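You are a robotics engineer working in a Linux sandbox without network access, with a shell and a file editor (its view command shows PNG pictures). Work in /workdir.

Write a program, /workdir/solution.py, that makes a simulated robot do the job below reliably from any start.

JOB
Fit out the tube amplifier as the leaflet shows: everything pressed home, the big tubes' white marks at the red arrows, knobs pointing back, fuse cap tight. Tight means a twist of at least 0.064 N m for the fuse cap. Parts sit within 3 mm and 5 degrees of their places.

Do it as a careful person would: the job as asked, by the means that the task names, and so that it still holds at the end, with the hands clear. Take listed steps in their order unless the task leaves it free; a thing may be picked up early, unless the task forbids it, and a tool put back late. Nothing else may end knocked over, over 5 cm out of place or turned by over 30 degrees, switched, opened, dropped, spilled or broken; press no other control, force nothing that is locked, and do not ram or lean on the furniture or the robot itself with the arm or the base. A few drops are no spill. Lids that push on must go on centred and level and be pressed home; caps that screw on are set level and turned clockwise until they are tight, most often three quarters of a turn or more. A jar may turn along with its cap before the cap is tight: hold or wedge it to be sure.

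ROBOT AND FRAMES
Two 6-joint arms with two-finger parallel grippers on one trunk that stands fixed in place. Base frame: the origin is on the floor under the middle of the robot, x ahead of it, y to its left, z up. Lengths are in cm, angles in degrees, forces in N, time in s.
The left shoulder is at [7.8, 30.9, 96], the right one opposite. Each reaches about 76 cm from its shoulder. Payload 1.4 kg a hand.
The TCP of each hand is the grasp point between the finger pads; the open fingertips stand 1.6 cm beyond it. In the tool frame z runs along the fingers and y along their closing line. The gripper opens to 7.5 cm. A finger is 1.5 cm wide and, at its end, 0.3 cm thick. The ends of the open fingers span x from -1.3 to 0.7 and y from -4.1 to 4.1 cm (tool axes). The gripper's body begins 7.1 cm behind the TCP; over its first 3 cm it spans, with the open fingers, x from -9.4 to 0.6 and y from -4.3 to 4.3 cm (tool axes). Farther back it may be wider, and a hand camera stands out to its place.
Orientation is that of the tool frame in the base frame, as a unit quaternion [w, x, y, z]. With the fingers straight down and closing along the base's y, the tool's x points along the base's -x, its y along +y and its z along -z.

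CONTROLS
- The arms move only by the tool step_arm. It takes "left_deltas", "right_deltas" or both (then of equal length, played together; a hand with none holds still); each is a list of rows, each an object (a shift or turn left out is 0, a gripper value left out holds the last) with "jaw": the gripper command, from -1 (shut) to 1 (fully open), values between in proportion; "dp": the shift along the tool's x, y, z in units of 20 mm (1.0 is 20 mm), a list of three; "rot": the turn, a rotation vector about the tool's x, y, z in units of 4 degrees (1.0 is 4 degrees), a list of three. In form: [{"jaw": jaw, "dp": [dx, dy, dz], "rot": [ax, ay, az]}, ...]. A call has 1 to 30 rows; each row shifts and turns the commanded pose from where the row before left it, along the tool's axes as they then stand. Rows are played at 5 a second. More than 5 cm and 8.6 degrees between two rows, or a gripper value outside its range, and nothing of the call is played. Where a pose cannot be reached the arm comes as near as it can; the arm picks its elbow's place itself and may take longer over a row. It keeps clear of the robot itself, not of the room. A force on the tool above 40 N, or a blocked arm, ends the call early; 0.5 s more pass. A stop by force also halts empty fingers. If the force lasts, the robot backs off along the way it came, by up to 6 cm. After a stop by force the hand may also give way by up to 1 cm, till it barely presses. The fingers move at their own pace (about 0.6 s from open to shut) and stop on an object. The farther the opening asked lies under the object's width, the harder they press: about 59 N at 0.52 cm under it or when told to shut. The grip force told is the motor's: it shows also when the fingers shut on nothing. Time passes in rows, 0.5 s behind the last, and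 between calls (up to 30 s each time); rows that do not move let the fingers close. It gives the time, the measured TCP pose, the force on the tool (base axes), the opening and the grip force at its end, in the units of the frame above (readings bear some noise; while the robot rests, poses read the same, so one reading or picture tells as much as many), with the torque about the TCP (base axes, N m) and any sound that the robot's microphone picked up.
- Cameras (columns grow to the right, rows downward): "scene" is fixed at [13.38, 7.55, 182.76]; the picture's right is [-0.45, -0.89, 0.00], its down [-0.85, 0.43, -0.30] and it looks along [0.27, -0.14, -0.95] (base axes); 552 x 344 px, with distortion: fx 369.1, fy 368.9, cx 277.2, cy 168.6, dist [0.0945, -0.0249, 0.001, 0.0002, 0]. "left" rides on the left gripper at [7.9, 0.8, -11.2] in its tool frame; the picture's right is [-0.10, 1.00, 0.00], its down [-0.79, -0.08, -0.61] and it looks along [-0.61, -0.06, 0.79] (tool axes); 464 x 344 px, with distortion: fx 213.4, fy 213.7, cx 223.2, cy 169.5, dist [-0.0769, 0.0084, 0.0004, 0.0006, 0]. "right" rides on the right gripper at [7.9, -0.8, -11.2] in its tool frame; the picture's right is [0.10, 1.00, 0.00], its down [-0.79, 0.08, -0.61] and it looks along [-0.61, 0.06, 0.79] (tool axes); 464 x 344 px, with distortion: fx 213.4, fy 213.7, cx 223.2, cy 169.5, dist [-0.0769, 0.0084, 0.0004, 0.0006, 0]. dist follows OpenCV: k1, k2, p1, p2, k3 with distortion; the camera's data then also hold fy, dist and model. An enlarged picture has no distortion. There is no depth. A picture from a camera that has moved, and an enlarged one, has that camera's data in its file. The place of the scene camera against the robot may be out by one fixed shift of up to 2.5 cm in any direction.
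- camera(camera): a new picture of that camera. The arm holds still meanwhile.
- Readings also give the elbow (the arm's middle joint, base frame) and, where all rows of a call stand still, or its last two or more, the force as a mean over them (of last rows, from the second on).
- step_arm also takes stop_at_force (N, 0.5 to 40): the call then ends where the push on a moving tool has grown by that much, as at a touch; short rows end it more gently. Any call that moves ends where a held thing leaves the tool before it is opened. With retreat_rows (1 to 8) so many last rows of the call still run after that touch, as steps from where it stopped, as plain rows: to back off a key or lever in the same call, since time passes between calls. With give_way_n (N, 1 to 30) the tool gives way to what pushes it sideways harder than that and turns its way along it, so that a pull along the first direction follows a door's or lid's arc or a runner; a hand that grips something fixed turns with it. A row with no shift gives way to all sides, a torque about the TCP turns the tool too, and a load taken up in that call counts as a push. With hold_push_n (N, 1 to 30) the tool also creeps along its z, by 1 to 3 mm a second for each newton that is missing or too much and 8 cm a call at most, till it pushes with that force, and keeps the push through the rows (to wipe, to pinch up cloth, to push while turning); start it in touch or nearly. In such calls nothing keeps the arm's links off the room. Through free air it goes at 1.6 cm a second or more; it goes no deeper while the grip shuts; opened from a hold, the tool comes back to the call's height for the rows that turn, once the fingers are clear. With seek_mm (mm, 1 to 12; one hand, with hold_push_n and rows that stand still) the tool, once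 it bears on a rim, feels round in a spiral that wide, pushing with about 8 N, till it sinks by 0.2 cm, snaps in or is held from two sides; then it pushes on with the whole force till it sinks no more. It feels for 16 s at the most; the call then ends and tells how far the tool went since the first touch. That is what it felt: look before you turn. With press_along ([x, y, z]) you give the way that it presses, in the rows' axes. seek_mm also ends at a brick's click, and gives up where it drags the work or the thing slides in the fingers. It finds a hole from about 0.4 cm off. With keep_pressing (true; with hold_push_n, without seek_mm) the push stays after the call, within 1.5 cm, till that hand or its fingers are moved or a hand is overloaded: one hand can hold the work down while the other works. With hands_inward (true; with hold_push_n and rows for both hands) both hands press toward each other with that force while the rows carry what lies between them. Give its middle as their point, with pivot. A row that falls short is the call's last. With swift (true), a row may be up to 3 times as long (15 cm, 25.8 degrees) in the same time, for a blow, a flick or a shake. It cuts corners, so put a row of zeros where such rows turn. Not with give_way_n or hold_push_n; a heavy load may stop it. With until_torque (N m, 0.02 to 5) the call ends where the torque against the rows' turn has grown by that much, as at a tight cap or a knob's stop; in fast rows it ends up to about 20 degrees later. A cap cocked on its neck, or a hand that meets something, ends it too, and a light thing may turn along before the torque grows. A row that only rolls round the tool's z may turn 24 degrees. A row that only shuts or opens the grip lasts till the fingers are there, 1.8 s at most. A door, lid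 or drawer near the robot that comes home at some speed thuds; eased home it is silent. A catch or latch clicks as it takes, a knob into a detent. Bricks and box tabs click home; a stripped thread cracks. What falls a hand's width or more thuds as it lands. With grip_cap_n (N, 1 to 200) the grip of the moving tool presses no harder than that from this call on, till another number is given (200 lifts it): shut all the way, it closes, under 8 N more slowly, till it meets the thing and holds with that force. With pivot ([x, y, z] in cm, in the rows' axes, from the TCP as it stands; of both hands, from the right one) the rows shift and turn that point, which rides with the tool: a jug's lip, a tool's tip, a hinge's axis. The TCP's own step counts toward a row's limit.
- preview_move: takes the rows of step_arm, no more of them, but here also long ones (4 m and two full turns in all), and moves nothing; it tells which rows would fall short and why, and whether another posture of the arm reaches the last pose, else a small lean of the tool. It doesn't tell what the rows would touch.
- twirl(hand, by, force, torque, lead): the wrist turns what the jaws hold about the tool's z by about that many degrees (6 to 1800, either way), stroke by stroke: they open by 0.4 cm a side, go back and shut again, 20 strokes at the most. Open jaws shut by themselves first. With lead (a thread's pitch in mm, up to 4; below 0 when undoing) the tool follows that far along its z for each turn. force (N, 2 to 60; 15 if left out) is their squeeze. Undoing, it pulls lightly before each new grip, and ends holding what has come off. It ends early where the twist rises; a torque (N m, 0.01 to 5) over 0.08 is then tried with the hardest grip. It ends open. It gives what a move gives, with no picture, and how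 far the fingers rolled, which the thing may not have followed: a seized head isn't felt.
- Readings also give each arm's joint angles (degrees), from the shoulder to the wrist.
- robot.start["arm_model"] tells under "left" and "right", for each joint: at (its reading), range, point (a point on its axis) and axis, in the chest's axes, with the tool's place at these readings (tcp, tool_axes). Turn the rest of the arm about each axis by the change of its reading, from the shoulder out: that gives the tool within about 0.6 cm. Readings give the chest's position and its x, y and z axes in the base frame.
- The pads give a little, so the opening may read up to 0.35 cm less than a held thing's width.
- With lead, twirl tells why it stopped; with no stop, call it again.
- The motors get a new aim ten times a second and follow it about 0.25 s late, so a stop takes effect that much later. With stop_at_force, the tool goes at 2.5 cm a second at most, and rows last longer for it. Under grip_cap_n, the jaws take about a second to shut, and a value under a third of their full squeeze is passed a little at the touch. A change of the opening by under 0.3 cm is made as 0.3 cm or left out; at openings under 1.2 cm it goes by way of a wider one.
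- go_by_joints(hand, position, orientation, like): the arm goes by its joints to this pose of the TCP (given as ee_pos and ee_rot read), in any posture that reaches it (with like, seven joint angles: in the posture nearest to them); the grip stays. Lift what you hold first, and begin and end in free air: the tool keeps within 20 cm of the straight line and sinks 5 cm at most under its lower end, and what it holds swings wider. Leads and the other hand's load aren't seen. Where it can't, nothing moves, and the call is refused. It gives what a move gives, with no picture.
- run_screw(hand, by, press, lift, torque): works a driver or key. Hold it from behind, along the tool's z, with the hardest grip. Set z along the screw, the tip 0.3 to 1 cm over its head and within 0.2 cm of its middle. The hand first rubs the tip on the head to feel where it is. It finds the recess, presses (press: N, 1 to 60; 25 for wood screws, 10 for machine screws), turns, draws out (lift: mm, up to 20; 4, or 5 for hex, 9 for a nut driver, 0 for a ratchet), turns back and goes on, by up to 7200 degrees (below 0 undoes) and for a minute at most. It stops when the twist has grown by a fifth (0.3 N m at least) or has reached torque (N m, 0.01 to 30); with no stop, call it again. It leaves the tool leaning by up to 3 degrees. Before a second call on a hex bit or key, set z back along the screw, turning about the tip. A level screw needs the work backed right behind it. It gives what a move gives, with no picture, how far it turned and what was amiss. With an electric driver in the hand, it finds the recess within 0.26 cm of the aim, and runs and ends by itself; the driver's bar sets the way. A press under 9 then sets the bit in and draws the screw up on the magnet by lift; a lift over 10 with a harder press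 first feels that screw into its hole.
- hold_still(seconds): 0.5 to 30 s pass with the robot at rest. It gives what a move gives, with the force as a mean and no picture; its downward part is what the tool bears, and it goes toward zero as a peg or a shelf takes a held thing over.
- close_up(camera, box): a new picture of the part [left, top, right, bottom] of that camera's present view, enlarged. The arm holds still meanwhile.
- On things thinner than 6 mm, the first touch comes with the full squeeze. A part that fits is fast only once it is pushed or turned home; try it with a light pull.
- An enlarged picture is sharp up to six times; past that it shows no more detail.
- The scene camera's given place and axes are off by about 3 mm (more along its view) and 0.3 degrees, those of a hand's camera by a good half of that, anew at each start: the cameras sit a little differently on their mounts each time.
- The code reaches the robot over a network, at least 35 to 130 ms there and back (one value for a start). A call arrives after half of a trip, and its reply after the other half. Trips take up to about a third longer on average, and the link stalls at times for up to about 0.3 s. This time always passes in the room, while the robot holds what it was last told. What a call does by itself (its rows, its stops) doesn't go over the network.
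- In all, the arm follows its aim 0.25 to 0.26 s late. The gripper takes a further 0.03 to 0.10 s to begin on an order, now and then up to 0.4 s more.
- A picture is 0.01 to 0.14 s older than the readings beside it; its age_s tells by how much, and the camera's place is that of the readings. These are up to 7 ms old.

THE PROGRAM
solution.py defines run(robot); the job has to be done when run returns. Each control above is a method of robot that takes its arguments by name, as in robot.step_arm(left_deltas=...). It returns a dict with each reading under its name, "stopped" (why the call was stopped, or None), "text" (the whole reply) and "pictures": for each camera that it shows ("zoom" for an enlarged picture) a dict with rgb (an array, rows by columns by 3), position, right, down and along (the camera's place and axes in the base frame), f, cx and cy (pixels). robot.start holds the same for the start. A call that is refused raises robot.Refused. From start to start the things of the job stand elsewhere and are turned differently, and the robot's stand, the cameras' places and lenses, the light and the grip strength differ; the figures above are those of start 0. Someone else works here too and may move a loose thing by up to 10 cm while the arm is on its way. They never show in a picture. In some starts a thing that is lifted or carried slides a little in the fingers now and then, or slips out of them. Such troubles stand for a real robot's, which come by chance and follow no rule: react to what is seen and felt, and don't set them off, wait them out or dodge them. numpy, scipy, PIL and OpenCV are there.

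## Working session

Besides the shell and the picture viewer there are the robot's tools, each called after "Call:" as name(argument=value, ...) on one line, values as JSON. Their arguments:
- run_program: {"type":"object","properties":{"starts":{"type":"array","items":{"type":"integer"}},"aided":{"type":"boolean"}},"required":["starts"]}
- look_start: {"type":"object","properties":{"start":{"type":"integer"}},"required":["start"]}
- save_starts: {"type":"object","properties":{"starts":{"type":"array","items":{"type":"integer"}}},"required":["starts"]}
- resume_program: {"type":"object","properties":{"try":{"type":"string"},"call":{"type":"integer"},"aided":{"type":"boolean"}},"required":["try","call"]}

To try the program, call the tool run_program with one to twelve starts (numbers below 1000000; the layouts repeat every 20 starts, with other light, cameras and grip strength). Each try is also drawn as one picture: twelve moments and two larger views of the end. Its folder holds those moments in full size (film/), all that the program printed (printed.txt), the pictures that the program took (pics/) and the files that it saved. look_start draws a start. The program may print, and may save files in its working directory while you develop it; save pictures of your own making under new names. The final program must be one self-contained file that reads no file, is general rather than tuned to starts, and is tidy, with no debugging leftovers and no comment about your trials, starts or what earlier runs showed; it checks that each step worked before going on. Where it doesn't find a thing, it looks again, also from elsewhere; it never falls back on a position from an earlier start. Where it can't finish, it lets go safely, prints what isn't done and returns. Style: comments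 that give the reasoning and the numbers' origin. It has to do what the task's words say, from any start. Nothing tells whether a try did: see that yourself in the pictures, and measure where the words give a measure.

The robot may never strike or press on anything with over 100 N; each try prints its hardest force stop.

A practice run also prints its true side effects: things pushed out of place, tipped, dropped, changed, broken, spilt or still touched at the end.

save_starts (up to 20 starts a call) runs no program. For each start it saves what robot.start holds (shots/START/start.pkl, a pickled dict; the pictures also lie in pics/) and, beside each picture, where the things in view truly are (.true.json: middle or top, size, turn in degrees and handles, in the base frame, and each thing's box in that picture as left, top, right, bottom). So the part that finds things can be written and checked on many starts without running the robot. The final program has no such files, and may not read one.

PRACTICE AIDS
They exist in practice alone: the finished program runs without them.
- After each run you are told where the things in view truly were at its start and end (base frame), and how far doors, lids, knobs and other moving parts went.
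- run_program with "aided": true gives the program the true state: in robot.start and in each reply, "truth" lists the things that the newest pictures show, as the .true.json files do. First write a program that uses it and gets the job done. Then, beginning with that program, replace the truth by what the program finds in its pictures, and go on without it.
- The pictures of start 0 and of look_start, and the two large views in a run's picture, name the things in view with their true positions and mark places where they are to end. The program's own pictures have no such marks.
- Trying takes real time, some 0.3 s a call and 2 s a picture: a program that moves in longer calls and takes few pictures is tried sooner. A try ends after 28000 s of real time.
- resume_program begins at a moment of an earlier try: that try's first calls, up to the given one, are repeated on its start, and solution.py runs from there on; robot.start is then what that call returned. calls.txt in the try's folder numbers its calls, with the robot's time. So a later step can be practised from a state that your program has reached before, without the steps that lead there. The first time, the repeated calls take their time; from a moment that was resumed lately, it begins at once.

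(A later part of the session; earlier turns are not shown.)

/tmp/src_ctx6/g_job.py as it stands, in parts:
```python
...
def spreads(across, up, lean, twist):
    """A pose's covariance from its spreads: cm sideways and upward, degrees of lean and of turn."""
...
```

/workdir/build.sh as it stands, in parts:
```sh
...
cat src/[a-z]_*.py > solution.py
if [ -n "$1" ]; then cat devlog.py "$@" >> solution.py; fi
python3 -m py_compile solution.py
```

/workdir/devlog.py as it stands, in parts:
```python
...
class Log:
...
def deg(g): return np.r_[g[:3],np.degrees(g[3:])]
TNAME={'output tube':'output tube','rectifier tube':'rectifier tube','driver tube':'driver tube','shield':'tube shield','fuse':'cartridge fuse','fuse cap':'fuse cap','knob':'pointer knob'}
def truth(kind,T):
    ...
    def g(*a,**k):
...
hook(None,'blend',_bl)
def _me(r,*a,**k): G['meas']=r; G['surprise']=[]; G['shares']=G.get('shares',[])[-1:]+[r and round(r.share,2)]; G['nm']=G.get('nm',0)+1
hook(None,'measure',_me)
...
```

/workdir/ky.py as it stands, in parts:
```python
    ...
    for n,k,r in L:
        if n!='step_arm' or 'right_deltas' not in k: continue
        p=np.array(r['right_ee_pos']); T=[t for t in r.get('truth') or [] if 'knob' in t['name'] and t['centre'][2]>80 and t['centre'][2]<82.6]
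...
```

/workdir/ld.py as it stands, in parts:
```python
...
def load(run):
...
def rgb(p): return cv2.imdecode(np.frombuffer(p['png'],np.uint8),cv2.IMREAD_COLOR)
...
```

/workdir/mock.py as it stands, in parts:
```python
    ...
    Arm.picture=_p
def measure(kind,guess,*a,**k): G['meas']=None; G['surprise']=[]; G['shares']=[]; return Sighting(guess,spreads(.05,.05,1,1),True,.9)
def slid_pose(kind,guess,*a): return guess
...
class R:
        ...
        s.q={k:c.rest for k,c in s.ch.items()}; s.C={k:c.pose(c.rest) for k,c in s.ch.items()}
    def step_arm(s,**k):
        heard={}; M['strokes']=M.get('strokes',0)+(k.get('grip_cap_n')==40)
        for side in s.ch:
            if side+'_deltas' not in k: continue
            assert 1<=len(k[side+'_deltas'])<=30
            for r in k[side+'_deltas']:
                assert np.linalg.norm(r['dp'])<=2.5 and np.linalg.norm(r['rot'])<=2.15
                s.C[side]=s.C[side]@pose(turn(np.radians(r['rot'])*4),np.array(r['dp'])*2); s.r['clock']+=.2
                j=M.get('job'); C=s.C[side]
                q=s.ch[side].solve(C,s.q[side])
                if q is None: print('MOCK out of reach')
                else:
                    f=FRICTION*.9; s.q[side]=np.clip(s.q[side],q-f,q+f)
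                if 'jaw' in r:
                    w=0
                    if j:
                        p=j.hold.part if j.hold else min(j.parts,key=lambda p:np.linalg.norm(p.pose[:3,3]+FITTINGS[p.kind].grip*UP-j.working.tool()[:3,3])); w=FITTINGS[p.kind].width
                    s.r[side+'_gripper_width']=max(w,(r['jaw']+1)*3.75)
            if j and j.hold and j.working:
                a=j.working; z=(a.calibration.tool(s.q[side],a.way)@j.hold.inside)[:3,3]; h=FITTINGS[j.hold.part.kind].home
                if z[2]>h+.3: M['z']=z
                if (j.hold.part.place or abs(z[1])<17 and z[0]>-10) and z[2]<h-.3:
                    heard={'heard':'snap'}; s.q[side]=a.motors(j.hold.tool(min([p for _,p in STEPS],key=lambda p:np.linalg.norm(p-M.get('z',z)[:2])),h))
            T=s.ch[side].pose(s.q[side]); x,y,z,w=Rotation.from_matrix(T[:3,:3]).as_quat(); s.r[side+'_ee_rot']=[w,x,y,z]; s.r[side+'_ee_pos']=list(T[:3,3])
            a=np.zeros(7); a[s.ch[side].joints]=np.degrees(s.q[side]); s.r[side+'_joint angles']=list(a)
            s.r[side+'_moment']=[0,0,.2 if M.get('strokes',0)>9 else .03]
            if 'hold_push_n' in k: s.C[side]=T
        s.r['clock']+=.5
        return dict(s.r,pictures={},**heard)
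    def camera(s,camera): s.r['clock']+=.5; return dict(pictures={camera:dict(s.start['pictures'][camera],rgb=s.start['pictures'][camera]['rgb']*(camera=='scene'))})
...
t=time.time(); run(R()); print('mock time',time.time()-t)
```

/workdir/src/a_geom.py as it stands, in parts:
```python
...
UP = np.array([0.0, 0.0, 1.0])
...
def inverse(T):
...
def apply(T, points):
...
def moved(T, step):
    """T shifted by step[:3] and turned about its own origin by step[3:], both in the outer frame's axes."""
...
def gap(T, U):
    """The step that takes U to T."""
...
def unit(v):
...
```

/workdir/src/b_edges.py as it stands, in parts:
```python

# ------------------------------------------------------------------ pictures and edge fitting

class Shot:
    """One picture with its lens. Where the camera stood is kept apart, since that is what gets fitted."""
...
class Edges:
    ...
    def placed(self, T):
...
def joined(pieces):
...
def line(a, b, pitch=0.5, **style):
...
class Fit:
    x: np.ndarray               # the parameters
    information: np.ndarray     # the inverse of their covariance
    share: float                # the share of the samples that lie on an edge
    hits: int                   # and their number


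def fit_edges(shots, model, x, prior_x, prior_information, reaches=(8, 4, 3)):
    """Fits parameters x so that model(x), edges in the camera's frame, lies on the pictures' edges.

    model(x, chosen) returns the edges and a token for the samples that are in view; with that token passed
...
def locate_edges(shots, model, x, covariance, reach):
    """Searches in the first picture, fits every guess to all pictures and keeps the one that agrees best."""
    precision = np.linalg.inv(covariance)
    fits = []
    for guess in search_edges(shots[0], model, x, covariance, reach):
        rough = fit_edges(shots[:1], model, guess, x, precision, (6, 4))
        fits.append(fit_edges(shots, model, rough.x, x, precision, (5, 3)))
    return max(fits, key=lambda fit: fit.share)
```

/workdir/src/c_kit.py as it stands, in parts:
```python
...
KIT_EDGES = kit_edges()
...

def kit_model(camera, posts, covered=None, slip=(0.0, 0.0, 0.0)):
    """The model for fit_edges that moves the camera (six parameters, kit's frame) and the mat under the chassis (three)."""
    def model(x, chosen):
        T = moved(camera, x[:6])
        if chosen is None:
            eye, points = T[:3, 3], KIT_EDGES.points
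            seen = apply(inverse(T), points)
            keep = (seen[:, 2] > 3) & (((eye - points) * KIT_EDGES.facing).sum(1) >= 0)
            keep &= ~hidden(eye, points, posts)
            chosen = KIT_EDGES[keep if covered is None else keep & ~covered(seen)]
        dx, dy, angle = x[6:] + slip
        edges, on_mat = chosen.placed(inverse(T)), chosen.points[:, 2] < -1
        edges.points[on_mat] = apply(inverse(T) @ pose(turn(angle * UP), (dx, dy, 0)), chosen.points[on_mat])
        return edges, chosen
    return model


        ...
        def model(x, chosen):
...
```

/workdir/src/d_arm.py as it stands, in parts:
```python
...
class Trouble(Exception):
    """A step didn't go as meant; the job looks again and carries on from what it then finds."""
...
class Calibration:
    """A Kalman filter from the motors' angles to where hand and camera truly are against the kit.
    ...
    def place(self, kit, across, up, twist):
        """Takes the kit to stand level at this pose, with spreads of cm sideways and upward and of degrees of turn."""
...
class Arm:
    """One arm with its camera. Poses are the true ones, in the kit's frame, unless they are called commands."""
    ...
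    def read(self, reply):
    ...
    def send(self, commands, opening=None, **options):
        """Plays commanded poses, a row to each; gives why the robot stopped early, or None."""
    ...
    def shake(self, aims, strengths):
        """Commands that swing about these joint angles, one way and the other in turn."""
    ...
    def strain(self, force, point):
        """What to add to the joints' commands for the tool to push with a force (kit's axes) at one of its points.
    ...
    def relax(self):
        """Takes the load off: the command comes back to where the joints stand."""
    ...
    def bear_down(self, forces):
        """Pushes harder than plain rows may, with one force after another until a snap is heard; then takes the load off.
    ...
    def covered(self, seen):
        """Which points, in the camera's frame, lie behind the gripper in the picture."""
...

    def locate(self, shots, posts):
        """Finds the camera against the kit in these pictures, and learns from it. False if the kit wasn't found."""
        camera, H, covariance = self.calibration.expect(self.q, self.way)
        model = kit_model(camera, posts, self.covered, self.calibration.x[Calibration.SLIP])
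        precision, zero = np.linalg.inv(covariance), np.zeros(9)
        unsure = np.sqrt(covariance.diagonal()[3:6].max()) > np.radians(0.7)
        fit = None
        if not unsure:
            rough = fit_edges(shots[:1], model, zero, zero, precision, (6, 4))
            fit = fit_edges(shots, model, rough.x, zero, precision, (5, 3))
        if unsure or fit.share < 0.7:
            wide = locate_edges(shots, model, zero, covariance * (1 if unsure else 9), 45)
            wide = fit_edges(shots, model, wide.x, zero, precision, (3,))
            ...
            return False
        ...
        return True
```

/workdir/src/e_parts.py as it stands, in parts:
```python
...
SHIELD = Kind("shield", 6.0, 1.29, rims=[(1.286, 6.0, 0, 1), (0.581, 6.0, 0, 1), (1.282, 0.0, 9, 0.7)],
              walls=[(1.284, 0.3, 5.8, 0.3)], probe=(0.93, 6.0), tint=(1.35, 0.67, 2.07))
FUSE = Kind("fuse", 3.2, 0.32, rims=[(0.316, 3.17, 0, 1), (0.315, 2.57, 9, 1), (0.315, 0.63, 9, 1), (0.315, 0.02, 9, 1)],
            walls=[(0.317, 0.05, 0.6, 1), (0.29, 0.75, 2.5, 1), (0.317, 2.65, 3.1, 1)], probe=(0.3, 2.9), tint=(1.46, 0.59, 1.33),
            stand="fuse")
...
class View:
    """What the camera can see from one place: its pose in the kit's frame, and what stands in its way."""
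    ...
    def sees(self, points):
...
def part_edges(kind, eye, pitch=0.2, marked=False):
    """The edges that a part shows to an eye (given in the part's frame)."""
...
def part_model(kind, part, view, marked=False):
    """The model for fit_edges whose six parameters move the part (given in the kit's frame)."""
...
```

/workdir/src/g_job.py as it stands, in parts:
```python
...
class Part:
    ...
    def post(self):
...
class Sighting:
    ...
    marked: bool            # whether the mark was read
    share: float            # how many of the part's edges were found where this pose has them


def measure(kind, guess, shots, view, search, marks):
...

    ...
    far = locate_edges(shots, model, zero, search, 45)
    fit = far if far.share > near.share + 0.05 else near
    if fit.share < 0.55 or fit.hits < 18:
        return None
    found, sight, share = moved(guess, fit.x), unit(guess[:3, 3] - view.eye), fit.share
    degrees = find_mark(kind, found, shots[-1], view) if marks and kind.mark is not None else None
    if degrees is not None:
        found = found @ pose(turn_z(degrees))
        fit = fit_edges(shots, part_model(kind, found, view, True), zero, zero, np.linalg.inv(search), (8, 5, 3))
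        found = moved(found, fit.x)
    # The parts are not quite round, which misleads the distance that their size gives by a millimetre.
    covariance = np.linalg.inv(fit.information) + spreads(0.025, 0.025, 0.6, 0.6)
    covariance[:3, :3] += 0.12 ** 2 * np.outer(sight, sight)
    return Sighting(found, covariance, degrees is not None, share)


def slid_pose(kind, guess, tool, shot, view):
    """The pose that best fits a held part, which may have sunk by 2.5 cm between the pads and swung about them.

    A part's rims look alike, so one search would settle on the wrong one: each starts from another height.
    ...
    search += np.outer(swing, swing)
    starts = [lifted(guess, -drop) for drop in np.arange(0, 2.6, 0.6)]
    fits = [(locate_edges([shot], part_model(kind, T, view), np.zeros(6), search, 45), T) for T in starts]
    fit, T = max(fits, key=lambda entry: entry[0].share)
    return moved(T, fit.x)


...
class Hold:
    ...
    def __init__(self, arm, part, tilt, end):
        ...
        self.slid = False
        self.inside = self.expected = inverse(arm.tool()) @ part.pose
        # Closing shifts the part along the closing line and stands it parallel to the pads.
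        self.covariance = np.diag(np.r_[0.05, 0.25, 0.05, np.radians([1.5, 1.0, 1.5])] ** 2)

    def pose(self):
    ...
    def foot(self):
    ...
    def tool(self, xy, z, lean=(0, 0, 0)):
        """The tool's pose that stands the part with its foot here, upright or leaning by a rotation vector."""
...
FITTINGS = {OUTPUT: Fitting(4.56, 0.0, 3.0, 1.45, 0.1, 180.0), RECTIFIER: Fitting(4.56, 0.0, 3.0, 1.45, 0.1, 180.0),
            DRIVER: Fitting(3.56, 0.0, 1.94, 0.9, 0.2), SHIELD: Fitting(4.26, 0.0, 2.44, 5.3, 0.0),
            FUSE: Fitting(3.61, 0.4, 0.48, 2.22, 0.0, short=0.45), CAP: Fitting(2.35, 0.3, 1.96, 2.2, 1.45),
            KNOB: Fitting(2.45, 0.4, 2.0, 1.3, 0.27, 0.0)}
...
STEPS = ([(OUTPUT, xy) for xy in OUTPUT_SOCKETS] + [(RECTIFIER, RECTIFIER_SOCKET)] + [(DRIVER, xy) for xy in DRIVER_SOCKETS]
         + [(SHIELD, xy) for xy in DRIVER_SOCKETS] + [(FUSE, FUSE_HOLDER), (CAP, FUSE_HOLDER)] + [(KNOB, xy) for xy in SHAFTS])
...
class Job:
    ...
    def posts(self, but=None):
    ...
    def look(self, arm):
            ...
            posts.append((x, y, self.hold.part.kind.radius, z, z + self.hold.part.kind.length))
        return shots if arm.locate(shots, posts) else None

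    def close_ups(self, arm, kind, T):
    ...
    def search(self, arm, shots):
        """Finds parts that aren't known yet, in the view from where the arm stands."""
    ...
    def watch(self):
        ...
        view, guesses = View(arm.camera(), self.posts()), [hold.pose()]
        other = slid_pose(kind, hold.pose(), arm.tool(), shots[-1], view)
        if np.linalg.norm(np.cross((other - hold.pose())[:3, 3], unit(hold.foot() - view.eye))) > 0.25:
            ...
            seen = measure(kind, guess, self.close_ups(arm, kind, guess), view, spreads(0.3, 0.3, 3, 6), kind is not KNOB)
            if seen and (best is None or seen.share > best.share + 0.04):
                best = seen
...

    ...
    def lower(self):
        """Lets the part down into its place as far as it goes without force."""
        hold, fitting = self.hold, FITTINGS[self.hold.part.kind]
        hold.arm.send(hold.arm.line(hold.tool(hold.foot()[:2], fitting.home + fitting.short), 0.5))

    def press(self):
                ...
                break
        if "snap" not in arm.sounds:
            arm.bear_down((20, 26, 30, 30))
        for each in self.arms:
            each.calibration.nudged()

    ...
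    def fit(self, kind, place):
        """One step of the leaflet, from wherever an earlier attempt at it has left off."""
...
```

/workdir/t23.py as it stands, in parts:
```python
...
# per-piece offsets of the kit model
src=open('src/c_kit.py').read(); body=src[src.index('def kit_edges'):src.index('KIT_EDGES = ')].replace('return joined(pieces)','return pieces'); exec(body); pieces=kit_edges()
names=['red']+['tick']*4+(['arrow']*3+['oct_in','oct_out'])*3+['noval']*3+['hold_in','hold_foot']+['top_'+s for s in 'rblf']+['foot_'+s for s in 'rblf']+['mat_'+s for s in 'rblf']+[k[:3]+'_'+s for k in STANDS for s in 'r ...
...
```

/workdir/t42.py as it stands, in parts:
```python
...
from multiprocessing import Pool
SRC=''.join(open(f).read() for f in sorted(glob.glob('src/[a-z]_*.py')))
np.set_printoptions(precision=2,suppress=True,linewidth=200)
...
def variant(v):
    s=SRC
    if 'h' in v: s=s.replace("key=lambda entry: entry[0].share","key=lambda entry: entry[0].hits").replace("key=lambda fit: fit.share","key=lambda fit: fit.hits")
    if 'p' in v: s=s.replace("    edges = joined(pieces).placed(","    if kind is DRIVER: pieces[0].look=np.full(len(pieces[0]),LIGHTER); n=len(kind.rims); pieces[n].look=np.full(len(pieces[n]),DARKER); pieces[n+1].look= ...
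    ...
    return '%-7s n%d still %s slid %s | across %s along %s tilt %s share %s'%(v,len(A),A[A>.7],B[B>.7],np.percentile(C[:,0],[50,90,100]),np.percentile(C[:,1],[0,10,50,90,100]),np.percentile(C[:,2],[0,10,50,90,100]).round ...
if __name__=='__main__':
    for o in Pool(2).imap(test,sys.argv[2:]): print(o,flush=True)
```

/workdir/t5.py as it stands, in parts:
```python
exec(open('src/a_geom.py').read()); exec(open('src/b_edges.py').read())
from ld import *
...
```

```bash
cd /workdir && python3 - <<'E'
import glob,re,numpy as np
for f in sorted(glob.glob('runs/031*/trace.txt')+glob.glob('runs/025*/trace.txt')+glob.glob('runs/024*/trace.txt')):
    L=open(f).read().split('\n'); step=''
    for i,l in enumerate(L):
        if '=====' in l: step=l.split('=====')[1].split('call')[0]
        m=re.search(r'watch.*?err \[(.*?)\]',l)
        if m:
            e=np.array(m.group(1).split(),float)
            if np.linalg.norm(e)>.33: print(f[5:-10],step,l[:7],e,'|',' '.join(L[i-1].split()[1:]) if 'look' in L[i-1] else '')
E
grep -h "look False" runs/031*/trace.txt | wc -l
```

```text
024_start18  driver tube (0.0, -12.5)   326.2  [ 0.42 -0.07 -0.21] | 
024_start18  driver tube (0.0, -12.5)   331.5  [ 0.38 -0.05 -0.26] | 
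025_start24  driver tube (0.0, -6.5)   335.1  [ 0.45  0.4  -0.2 ] | 
025_start26  output tube (0.0, 0.0)    60.3  [ 0.73 -0.58  1.26] | look True sh 0.87/314 inn [ 0.06 0.2 -0.37 0.16 -0.06 -0.01]
025_start26  output tube (0.0, 0.0)    66.1  [ 0.81 -0.59  1.52] | 
025_start26  output tube (0.0, 0.0)    78.4  [ 0.97 -0.66  1.37] | 
025_start26  output tube (0.0, 0.0)    90.5  [ 0.84 -0.62  1.33] | 
025_start26  output tube (0.0, 0.0)   102.4  [ 0.98 -0.71  1.25] | 
025_start26  output tube (0.0, 0.0)   114.4  [ 1.05 -0.72  1.24] | 
025_start26  output tube (0.0, 0.0)   127.5  [ 1.06 -0.65  1.29] | 
031_start114  shield (6.0, -12.5)   461.1  [ 0.15 -0.23  0.27] | look False sh 0.75/29 inn [ 0. 0. 0. -0. -0. -0.]
031_start118  driver tube (0.0, -6.5)   375.2  [-0.14 -0.14 -2.8 ] | 
031_start132  knob (-6.6, -12.0)  1098.0  [ 0.12  0.29 -0.12] | look True sh 0.66/342 inn [ 0.02 0.11 -0.2 -0.28 -0.13 0.1 ]
031_start26  shield (6.0, -12.5)   438.4  [0.32 0.16 0.57] | 
031_start28  shield (6.0, -12.5)   445.5  [-0.16 -0.04 -0.43] | look True sh 0.84/44 inn [-0.11 -0.01 -0.33 -0.18 0.44 0.07]
031_start28  shield (6.0, -12.5)   450.9  [-0.07 -0.13 -0.4 ] | look False sh 0.73/37 inn [ 0. 0. 0. -0. -0. -0.]
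031_start28  shield (0.0, -12.5)   558.5  [0.03 0.15 0.3 ] | 
031_start32  shield (6.0, -12.5)   445.6  [0.54 0.16 0.85] | look False sh 0.54/31 inn [ 0. 0. 0. -0. 0. 0.]
031_start38  shield (6.0, -12.5)   461.3  [ 0.26 -0.11  0.56] | look False sh 0.69/24 inn [ 0. 0. 0. 0. -0. -0.]
8
```

```bash
cd /workdir && python3 - <<'E'
def sub(f,*pairs):
    s=open(f).read()
    for a,b in pairs:
        assert s.count(a)==1,(f,a,s.count(a))
        s=s.replace(a,b)
    open(f,'w').write(s)
sub('src/b_edges.py',("key=lambda fit: fit.share","key=lambda fit: fit.hits"))
sub('src/c_kit.py',
('''def kit_model(camera, posts, covered=None, slip=(0.0, 0.0, 0.0)):
    """The model for fit_edges that moves the camera (six parameters, kit's frame) and the mat under the chassis (three)."""''',
'''def kit_model(camera, posts, covered=None, slip=(0.0, 0.0, 0.0), landmarks=()):
    """The model for fit_edges that moves the camera (six parameters, kit's frame) and the mat under the chassis (three).

    landmarks are further edges that are known to be in sight.
    """'''),
("            chosen = KIT_EDGES[keep if covered is None else keep & ~covered(seen)]\n","            chosen = joined([KIT_EDGES[keep if covered is None else keep & ~covered(seen)], *landmarks])\n"))
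sub('src/d_arm.py',("def locate(self, shots, posts):","def locate(self, shots, posts, landmarks):"),
("self.calibration.x[Calibration.SLIP])\n        precision","self.calibration.x[Calibration.SLIP], landmarks)\n        precision"))
sub('src/g_job.py',
('''        return shots if arm.locate(shots, posts) else None
''','''        landmarks = []
        if self.hold and self.hold.part.kind is SHIELD:     # the hand is too high to see much of the kit but its tubes
            for part in self.parts:
                if part.fast:
                    T = pose(None, (*part.place, FITTINGS[part.kind].home))
                    view = View(arm.camera(), [post for post in posts if post != part.post()], arm.covered)
                    edges = part_edges(part.kind, apply(inverse(T), view.eye), 0.3).placed(T)
                    landmarks.append(edges[view.sees(edges.points)])
        return shots if arm.locate(shots, posts, landmarks) else None
'''),
("    share: float            # how many of the part's edges were found where this pose has them\n","    fit: Fit                # how well the part's edges, the mark's apart, agree with the pictures\n"),
("    fit = far if far.share > near.share + 0.05 else near\n","    fit = far if far.beats(near) else near\n"),
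("    found, sight, share = moved(guess, fit.x), unit(guess[:3, 3] - view.eye), fit.share\n","    found, sight, information = moved(guess, fit.x), unit(guess[:3, 3] - view.eye), fit.information\n"),
('''        fit = fit_edges(shots, part_model(kind, found, view, True), zero, zero, np.linalg.inv(search), (8, 5, 3))
        found = moved(found, fit.x)
    # The parts are not quite round, which misleads the distance that their size gives by a millimetre.
    covariance = np.linalg.inv(fit.information) + spreads(0.025, 0.025, 0.6, 0.6)
    covariance[:3, :3] += 0.12 ** 2 * np.outer(sight, sight)
    return Sighting(found, covariance, degrees is not None, share)
''','''        marked = fit_edges(shots, part_model(kind, found, view, True), zero, zero, np.linalg.inv(search), (8, 5, 3))
        found, information = moved(found, marked.x), marked.information
    # The parts are not quite round, which misleads the distance that their size gives: by 1.2 mm, the thin fuse's by 3.5.
    covariance = np.linalg.inv(information) + spreads(0.025, 0.025, 0.6, 0.6)
    covariance[:3, :3] += (0.35 if kind is FUSE else 0.12) ** 2 * np.outer(sight, sight)
    return Sighting(found, covariance, degrees is not None, fit)
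'''),
('''    """The pose that best fits a held part, which may have sunk by 2.5 cm between the pads and swung about them.
''','''    """The pose that best fits a held part, which may have slid from the guess between the pads and swung about them.
'''),
("np.arange(0, 2.6, 0.6)]","np.arange(-0.6, min(2.6, kind.length / 2), 0.6)]"),
("key=lambda entry: entry[0].share","key=lambda entry: entry[0].hits"),
("        self.inside = self.expected = inverse(arm.tool()) @ part.pose\n","        self.inside = self.expected = self.taken = inverse(arm.tool()) @ part.pose\n"),
("slid_pose(kind, hold.pose(), arm.tool(), shots[-1], view)","slid_pose(kind, arm.tool() @ hold.taken, arm.tool(), shots[-1], view)"),
("seen.share > best.share + 0.04","seen.fit.beats(best.fit)"),
('''        """Lets the part down into its place as far as it goes without force."""
        hold, fitting = self.hold, FITTINGS[self.hold.part.kind]
        hold.arm.send(hold.arm.line(hold.tool(hold.foot()[:2], fitting.home + fitting.short), 0.5))
''','''        """Lets the part down into its place as far as it goes without force. One that binds is shaken free, since
        under a hard push it would come loose all at once and strike home."""
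        hold, arm, fitting = self.hold, self.hold.arm, FITTINGS[self.hold.part.kind]
        for _ in range(4):
            arm.send(arm.line(hold.tool(hold.foot()[:2], fitting.home + fitting.short), 0.5))
            if hold.foot()[2] < fitting.home + fitting.short + 1.2:
                return
            arm.relax()
            arm.send(arm.shake([arm.q + arm.strain(-3 * UP, hold.inside[:3, 3])] * 9, [1.0] * 8 + [0]))
            arm.relax()
'''),
('''                break
        if "snap" not in arm.sounds:
            arm.bear_down((20, 26, 30, 30))
''','''                break
            # These pushes bend the arm by 0.6 cm at most; if it gives farther, the part isn't in its place.
            miss = hold.foot() - (*hold.part.place, FITTINGS[hold.part.kind].home)
            if "snap" not in arm.sounds and max(np.linalg.norm(miss[:2]), -miss[2]) > 1.3:
                hold.part.place = None
                raise Trouble(f"the {hold.part.kind.name} has missed its place")
        if "snap" not in arm.sounds:
            arm.bear_down((20, 26, 30, 30))
'''))
sub('src/b_edges.py',('''    hits: int                   # and their number
''','''    hits: int                   # and their number

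    def beats(self, other):
        """Whether this fit is clearly the better. The share alone would favour poses that hide much of the model."""
        return self.share > other.share + 0.04 and self.hits > other.hits
'''))
sub('devlog.py',("round(r.share,2)","round(r.fit.share,2)"))
sub('mock.py',("True,.9)","True,Fit(0,0,.9,90))"))
E
cat > t45.py <<'E'
"""replays the right arm's filter; prints the held shield's error with and without landmarks"""
import sys,pickle,numpy as np,cv2,glob,copy
from ld import rgb,load
exec(''.join(open(f).read() for f in sorted(glob.glob('src/[a-z]_*.py'))))
from multiprocessing import Pool
np.set_printoptions(precision=2,suppress=True,linewidth=200)
def go(r):
    L=load(r)
    class R: start=dict(L[0][2],pictures={k:dict(v,rgb=rgb(v)) for k,v in L[0][2]['pictures'].items()})
    A=[Arm(R,'right')]; A[0].calibration.place(pose(None,(58,0,80.46)),1.2,.6,.3); out=[]; truth=None
    notes=[j for j,e in enumerate(L) if e[0]=='note']
    for j,(n,k,o) in enumerate(L):
        if isinstance(o.get('truth'),list): truth=o['truth']
        if n=='step_arm' and 'right_deltas' in k:
            for a in A:
                a.read(o)
                if len(k['right_deltas']) in(9,11,13) : a.way=a.way*0
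        if n=='note' and k['tag']=='look' and k['side']=='right':
            nx=L[notes[min(notes.index(j)+1,len(notes)-1)]][1]; sh=nx['tag']=='watch' and nx['kind']=='shield'
            if nx.get('kind')=='knob' and k['clock']>600: break
            shots=[Shot(dict(p,rgb=rgb(p))) for p in(L[j-2][2]['pictures']['right'],L[j-1][2]['pictures']['zoom'])]; posts=list(k['posts'])
            if nx['tag']=='watch': kd={x.name:x for x in FITTINGS}[nx['kind']]; x,y,z=nx['pose'][:3,3]; posts.append((x,y,kd.radius,z,z+kd.length))
            if sh and len(A)==1: b=copy.copy(A[0]); b.calibration=copy.deepcopy(b.calibration); A.append(b)
            res=[]
            for i,a in enumerate(A):
                lm=[]
                for p in k['posts'] if sh and i else []:
                    if p[3]>-1:
                        kd=min(FITTINGS,key=lambda x:abs(x.length-p[4]+p[3])); xy=min([s for _,s in STEPS],key=lambda s:np.hypot(s[0]-p[0],s[1]-p[1])); T=pose(None,(*xy,FITTINGS[kd].home))
                        view=View(a.camera(),[q for q in posts if q!=p],a.covered); e=part_edges(kd,apply(inverse(T),view.eye),.3).placed(T); lm.append(e[view.sees(e.points)])
                ok=a.locate(shots,posts,lm)
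                if sh:
                    c=apply(a.camera()@inverse(nx['camera'])@nx['pose'],[0,0,3])+[58,0,80.36]; t=min([t['centre'] for t in truth if t['name']=='tube shield'],key=lambda t:np.linalg.norm(t-c)); res.append(np.r_[c-t,ok])
            if sh: out.append(res)
    return r,np.array(out)
if __name__=='__main__':
    E=[]
    for r,o in Pool(2).imap(go,['031_start%d'%n for n in(32,28,26,38,114,132)]):
        print(r,o[0,0],o[0,1],'|',o[1,0],o[1,1]); E.append(o[:6])
    E=np.array(E); print('rms by watch, without/with\n',np.sqrt((E[...,:3]**2).sum(-1).mean(0)).T,'\nmean',E[:,1::2,:,:3].mean((0,1)))
E
OMP_NUM_THREADS=1 OPENBLAS_NUM_THREADS=1 timeout 570 python3 t45.py
```

```text
031_start32 [0.6  0.15 0.79 0.  ] [ 0.09  0.05 -0.11  1.  ] | [-0.    0.04 -0.11  0.  ] [-0.    0.02 -0.03  1.  ]
031_start28 [-0.05 -0.04 -0.43  1.  ] [-0.08 -0.01 -0.34  1.  ] | [-0.05 -0.14 -0.39  0.  ] [-0.    0.05 -0.05  1.  ]
031_start26 [0.04 0.05 0.05 1.  ] [0.16 0.11 0.49 1.  ] | [-0.04  0.06 -0.09  1.  ] [-0.11  0.06 -0.01  1.  ]
031_start38 [-0.11 -0.26 -0.07  0.  ] [0.3  0.17 0.97 1.  ] | [-0.04 -0.02  0.03  1.  ] [-0.09 -0.01  0.08  1.  ]
031_start114 [ 0.13 -0.23  0.21  0.  ] [0.08 0.06 0.38 1.  ] | [-0.04 -0.03  0.02  1.  ] [-0.12  0.02  0.08  1.  ]
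031_start132 [ 0.09  0.   -0.17  1.  ] [ 0.03  0.03 -0.08  1.  ] | [ 0.02  0.13 -0.15  0.  ] [ 0.03  0.09 -0.01  1.  ]
rms by watch, without/with
 [[0.49 0.2  0.15 0.15 0.13 0.11]
 [0.52 0.1  0.07 0.09 0.13 0.1 ]] 
mean [[-0.03  0.02 -0.09]
 [-0.05  0.03 -0.02]]
```

```bash
cd /workdir && cat > t46.py <<'E'
import sys,pickle,numpy as np,cv2,glob,copy
from ld import rgb,load
exec(''.join(open(f).read() for f in sorted(glob.glob('src/[a-z]_*.py'))))
np.set_printoptions(precision=2,suppress=True,linewidth=200)
def told(p): return pose(Rotation.from_matrix(np.array([p['right'],p['down'],p['along']]).T).as_matrix(),p['position'])
def rd(o,s): w,x,y,z=o[s+'_ee_rot']; return pose(Rotation.from_quat([x,y,z,w]).as_matrix(),o[s+'_ee_pos'])
for r in sys.argv[1:]:
    L=load(r); M={s:inverse(rd(L[0][2],s))@told(L[0][2]['pictures'][s]) for s in('left','right')}; last=L[0][2]; E=[]; out=[]
    for j,(n,k,o) in enumerate(L):
        if n=='step_arm': last=o
        if n=='camera':
            s=k['camera']; keys=list(o); g=[gap(told(list(L[j+i][2]['pictures'].values())[0])@inverse(M[s]),rd(last,s))[:3] for i in(0,1)]; E.append(np.linalg.norm(g[1]))
            if E[-1]>.12: out.append('%.0f %s %s'%(last['clock'],*g))
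    print(r,np.percentile(E,[50,90,97]),out)
print(keys)
E
python3 t46.py 031_start32 031_start38 031_start26 031_start28
```

```text
031_start32 [0.07 0.1  0.12] ['446 [-0.25 -0.09 -0.59] [-0.41 -0.16 -0.92]', '903 [ 0.11 -0.05 -0.01] [ 0.21 -0.06  0.03]']
031_start38 [0.08 0.12 0.14] ['108 [-0.06  0.1  -0.02] [-0.05  0.14 -0.03]', '246 [ 0.04 -0.03  0.02] [0.03 0.13 0.03]', '461 [ 0.01 -0.03 -0.1 ] [-0.03 -0.04 -0.16]', '580 [ 0.03 -0.03 -0.12] [ 0.03 -0.04 -0.15]', '586 [ 0.02 -0.08 -0.05] [ 0.04 -0.13 -0.06]', '672 [-0.1   0.06  0.01] [-0.1   0.07  0.03]', '900 [-0.07  0.09 -0.05] [-0.07  0.09 -0.05]', '1021 [ 0.03 -0.07 -0.04] [ 0.05 -0.11 -0.04]', '1077 [ 0.01 -0.08 -0.1 ] [ 0.01 -0.08 -0.1 ]', '1083 [ 0.01 -0.01 -0.09] [-0.05  0.06 -0.09]']
031_start26 [0.1  0.15 0.18] ['48 [-0.05  0.07 -0.07] [-0.05  0.1  -0.05]', '68 [-0.04  0.04 -0.06] [-0.11 -0.06 -0.08]', '103 [ 0.04  0.09 -0.09] [ 0.04  0.09 -0.1 ]', '109 [ 0.04  0.11 -0.06] [ 0.04  0.1  -0.06]', '131 [-0.01  0.09 -0.04] [ 0.02  0.12 -0.02]', '160 [-0.09  0.06 -0.1 ] [-0.08  0.06 -0.1 ]', '186 [ 0.    0.1  -0.07] [ 0.01  0.13 -0.06]', '194 [ 0.04  0.1  -0.07] [ 0.04  0.1  -0.07]', '242 [ 0.03 -0.08  0.09] [ 0.03 -0.11  0.1 ]', '295 [-0.05  0.09 -0.07] [-0.08  0.1  -0.12]', '323 [0.04 0.08 0.05] [0.01 0.11 0.05]', '357 [ 0.01 -0.08  0.07] [ 0.01 -0.13  0.08]', '481 [ 0.04  0.12 -0.03] [ 0.04  0.15 -0.02]', '498 [0.06 0.12 0.05] [0.05 0.12 0.05]', '503 [0.06 0.13 0.07] [0.06 0.13 0.07]', '528 [0.06 0.13 0.08] [0.06 0.13 0.08]', '537 [0.08 0.11 0.03] [0.08 0.11 0.03]', '542 [0.04 0.18 0.05] [0.03 0.2  0.05]', '552 [0.06 0.1  0.1 ] [0.06 0.1  0.09]', '558 [0.04 0.09 0.08] [0.03 0.14 0.08]', '593 [ 0.01  0.08 -0.11] [ 0.01  0.08 -0.11]', '607 [-0.03  0.09 -0.08] [-0.03  0.09 -0.09]', '613 [-0.    0.11 -0.09] [-0.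    0.1  -0.09]', '624 [ 0.    0.11 -0.07] [ 0.    0.11 -0.07]', '630 [-0.13  0.07 -0.25] [-0.13  0.06 -0.27]', '724 [-0.1  -0.03 -0.07] [-0.1  -0.03 -0.08]', '879 [0.01 0.12 0.05] [0.01 0.12 0.05]', '884 [0.04 0.09 0.08] [0.04 0.09 0.08]', '934 [0.05 0.12 0.04] [0.05 0.12 0.03]', '939 [0.06 0.14 0.03] [0.06 0.14 0.03]', '990 [0.06 0.11 0.06] [0.06 0.11 0.06]', '995 [0.07 0.11 0.04] [0.07 0.11 0.04]', '1014 [0.03 0.11 0.04] [0.03 0.11 0.04]', '1019 [0.07 0.16 0.06] [0.07 0.16 0.06]', '1027 [0.02 0.17 0.07] [0.02 0.17 0.07]', '1033 [-0.    0.15  0.07] [-0.    0.16  0.05]', '1054 [0.01 0.13 0.09] [0.01 0.13 0.09]', '1055 [0.01 0.11 0.08] [0.01 0.11 0.08]', '1064 [-0.06 -0.09  0.1 ] [-0.06 -0.09  0.1 ]']
031_start28 [0.07 0.11 0.16] ['68 [-0.09  0.14 -0.08] [-0.08  0.2  -0.08]', '325 [0.06 0.12 0.05] [0.06 0.14 0.06]', '502 [0.09 0.09 0.04] [0.08 0.09 0.04]', '528 [0.1  0.08 0.02] [0.1  0.08 0.02]', '558 [ 0.01 -0.01 -0.09] [-0.04  0.03 -0.16]', '953 [0.09 0.09 0.03] [0.09 0.09 0.04]', '1026 [0.08 0.11 0.01] [0.08 0.12 0.01]', '1043 [0.05 0.13 0.02] [0.03 0.15 0.02]', '1094 [0.07 0.11 0.06] [0.07 0.11 0.06]']
['stopped', 'text', 'taken', 'truth', 'pictures']
```

```bash
cd /workdir && ls && wc -l src/* && cat build.sh
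```

```text
__pycache__
build.sh
dev.py
devlog.py
dv.py
e1.py
e2.py
e3.py
e4.py
e5.py
e6.py
e7.py
exlib.py
kin.py
kv.py
ky.py
last.sh
ld.py
mock.py
mont.py
p.sh
pics
pics.py
plot.py
runs
sh.py
shots
sl.py
solution.py
src
st.sh
start0
t1.py
t10.py
t11.py
t12.py
t13.py
t14.py
t15.py
t16.py
t17.py
t18.py
t19.py
t2.py
t20.py
t21.py
t22.py
t23.py
t24.py
t25.py
t26.py
t27.py
t28.py
t29.py
t3.py
t30.py
t31.py
t32.py
t33.py
t34.py
t35.py
t36.py
t37.py
t38.py
t39.py
t4.py
t40.py
t41.py
t42.py
t43.py
t44.py
t45.py
t46.py
t5.py
t6.py
t7.py
t8.py
t9.py
tk.py
tv.sh
v
x1.py
x2.py
x3.py
x4.py
x5.py
x6.py
x7.py
   68 src/a_geom.py
  224 src/b_edges.py
  170 src/c_kit.py
  431 src/d_arm.py
  195 src/e_parts.py
   78 src/f_plan.py
  696 src/g_job.py
 1862 total
#!/bin/bash
# build.sh exp.py : src + dev logger + experiment;  no argument: the final program
cd /workdir
cat src/[a-z]_*.py > solution.py
if [ -n "$1" ]; then cat devlog.py "$@" >> solution.py; fi
python3 -m py_compile solution.py
```

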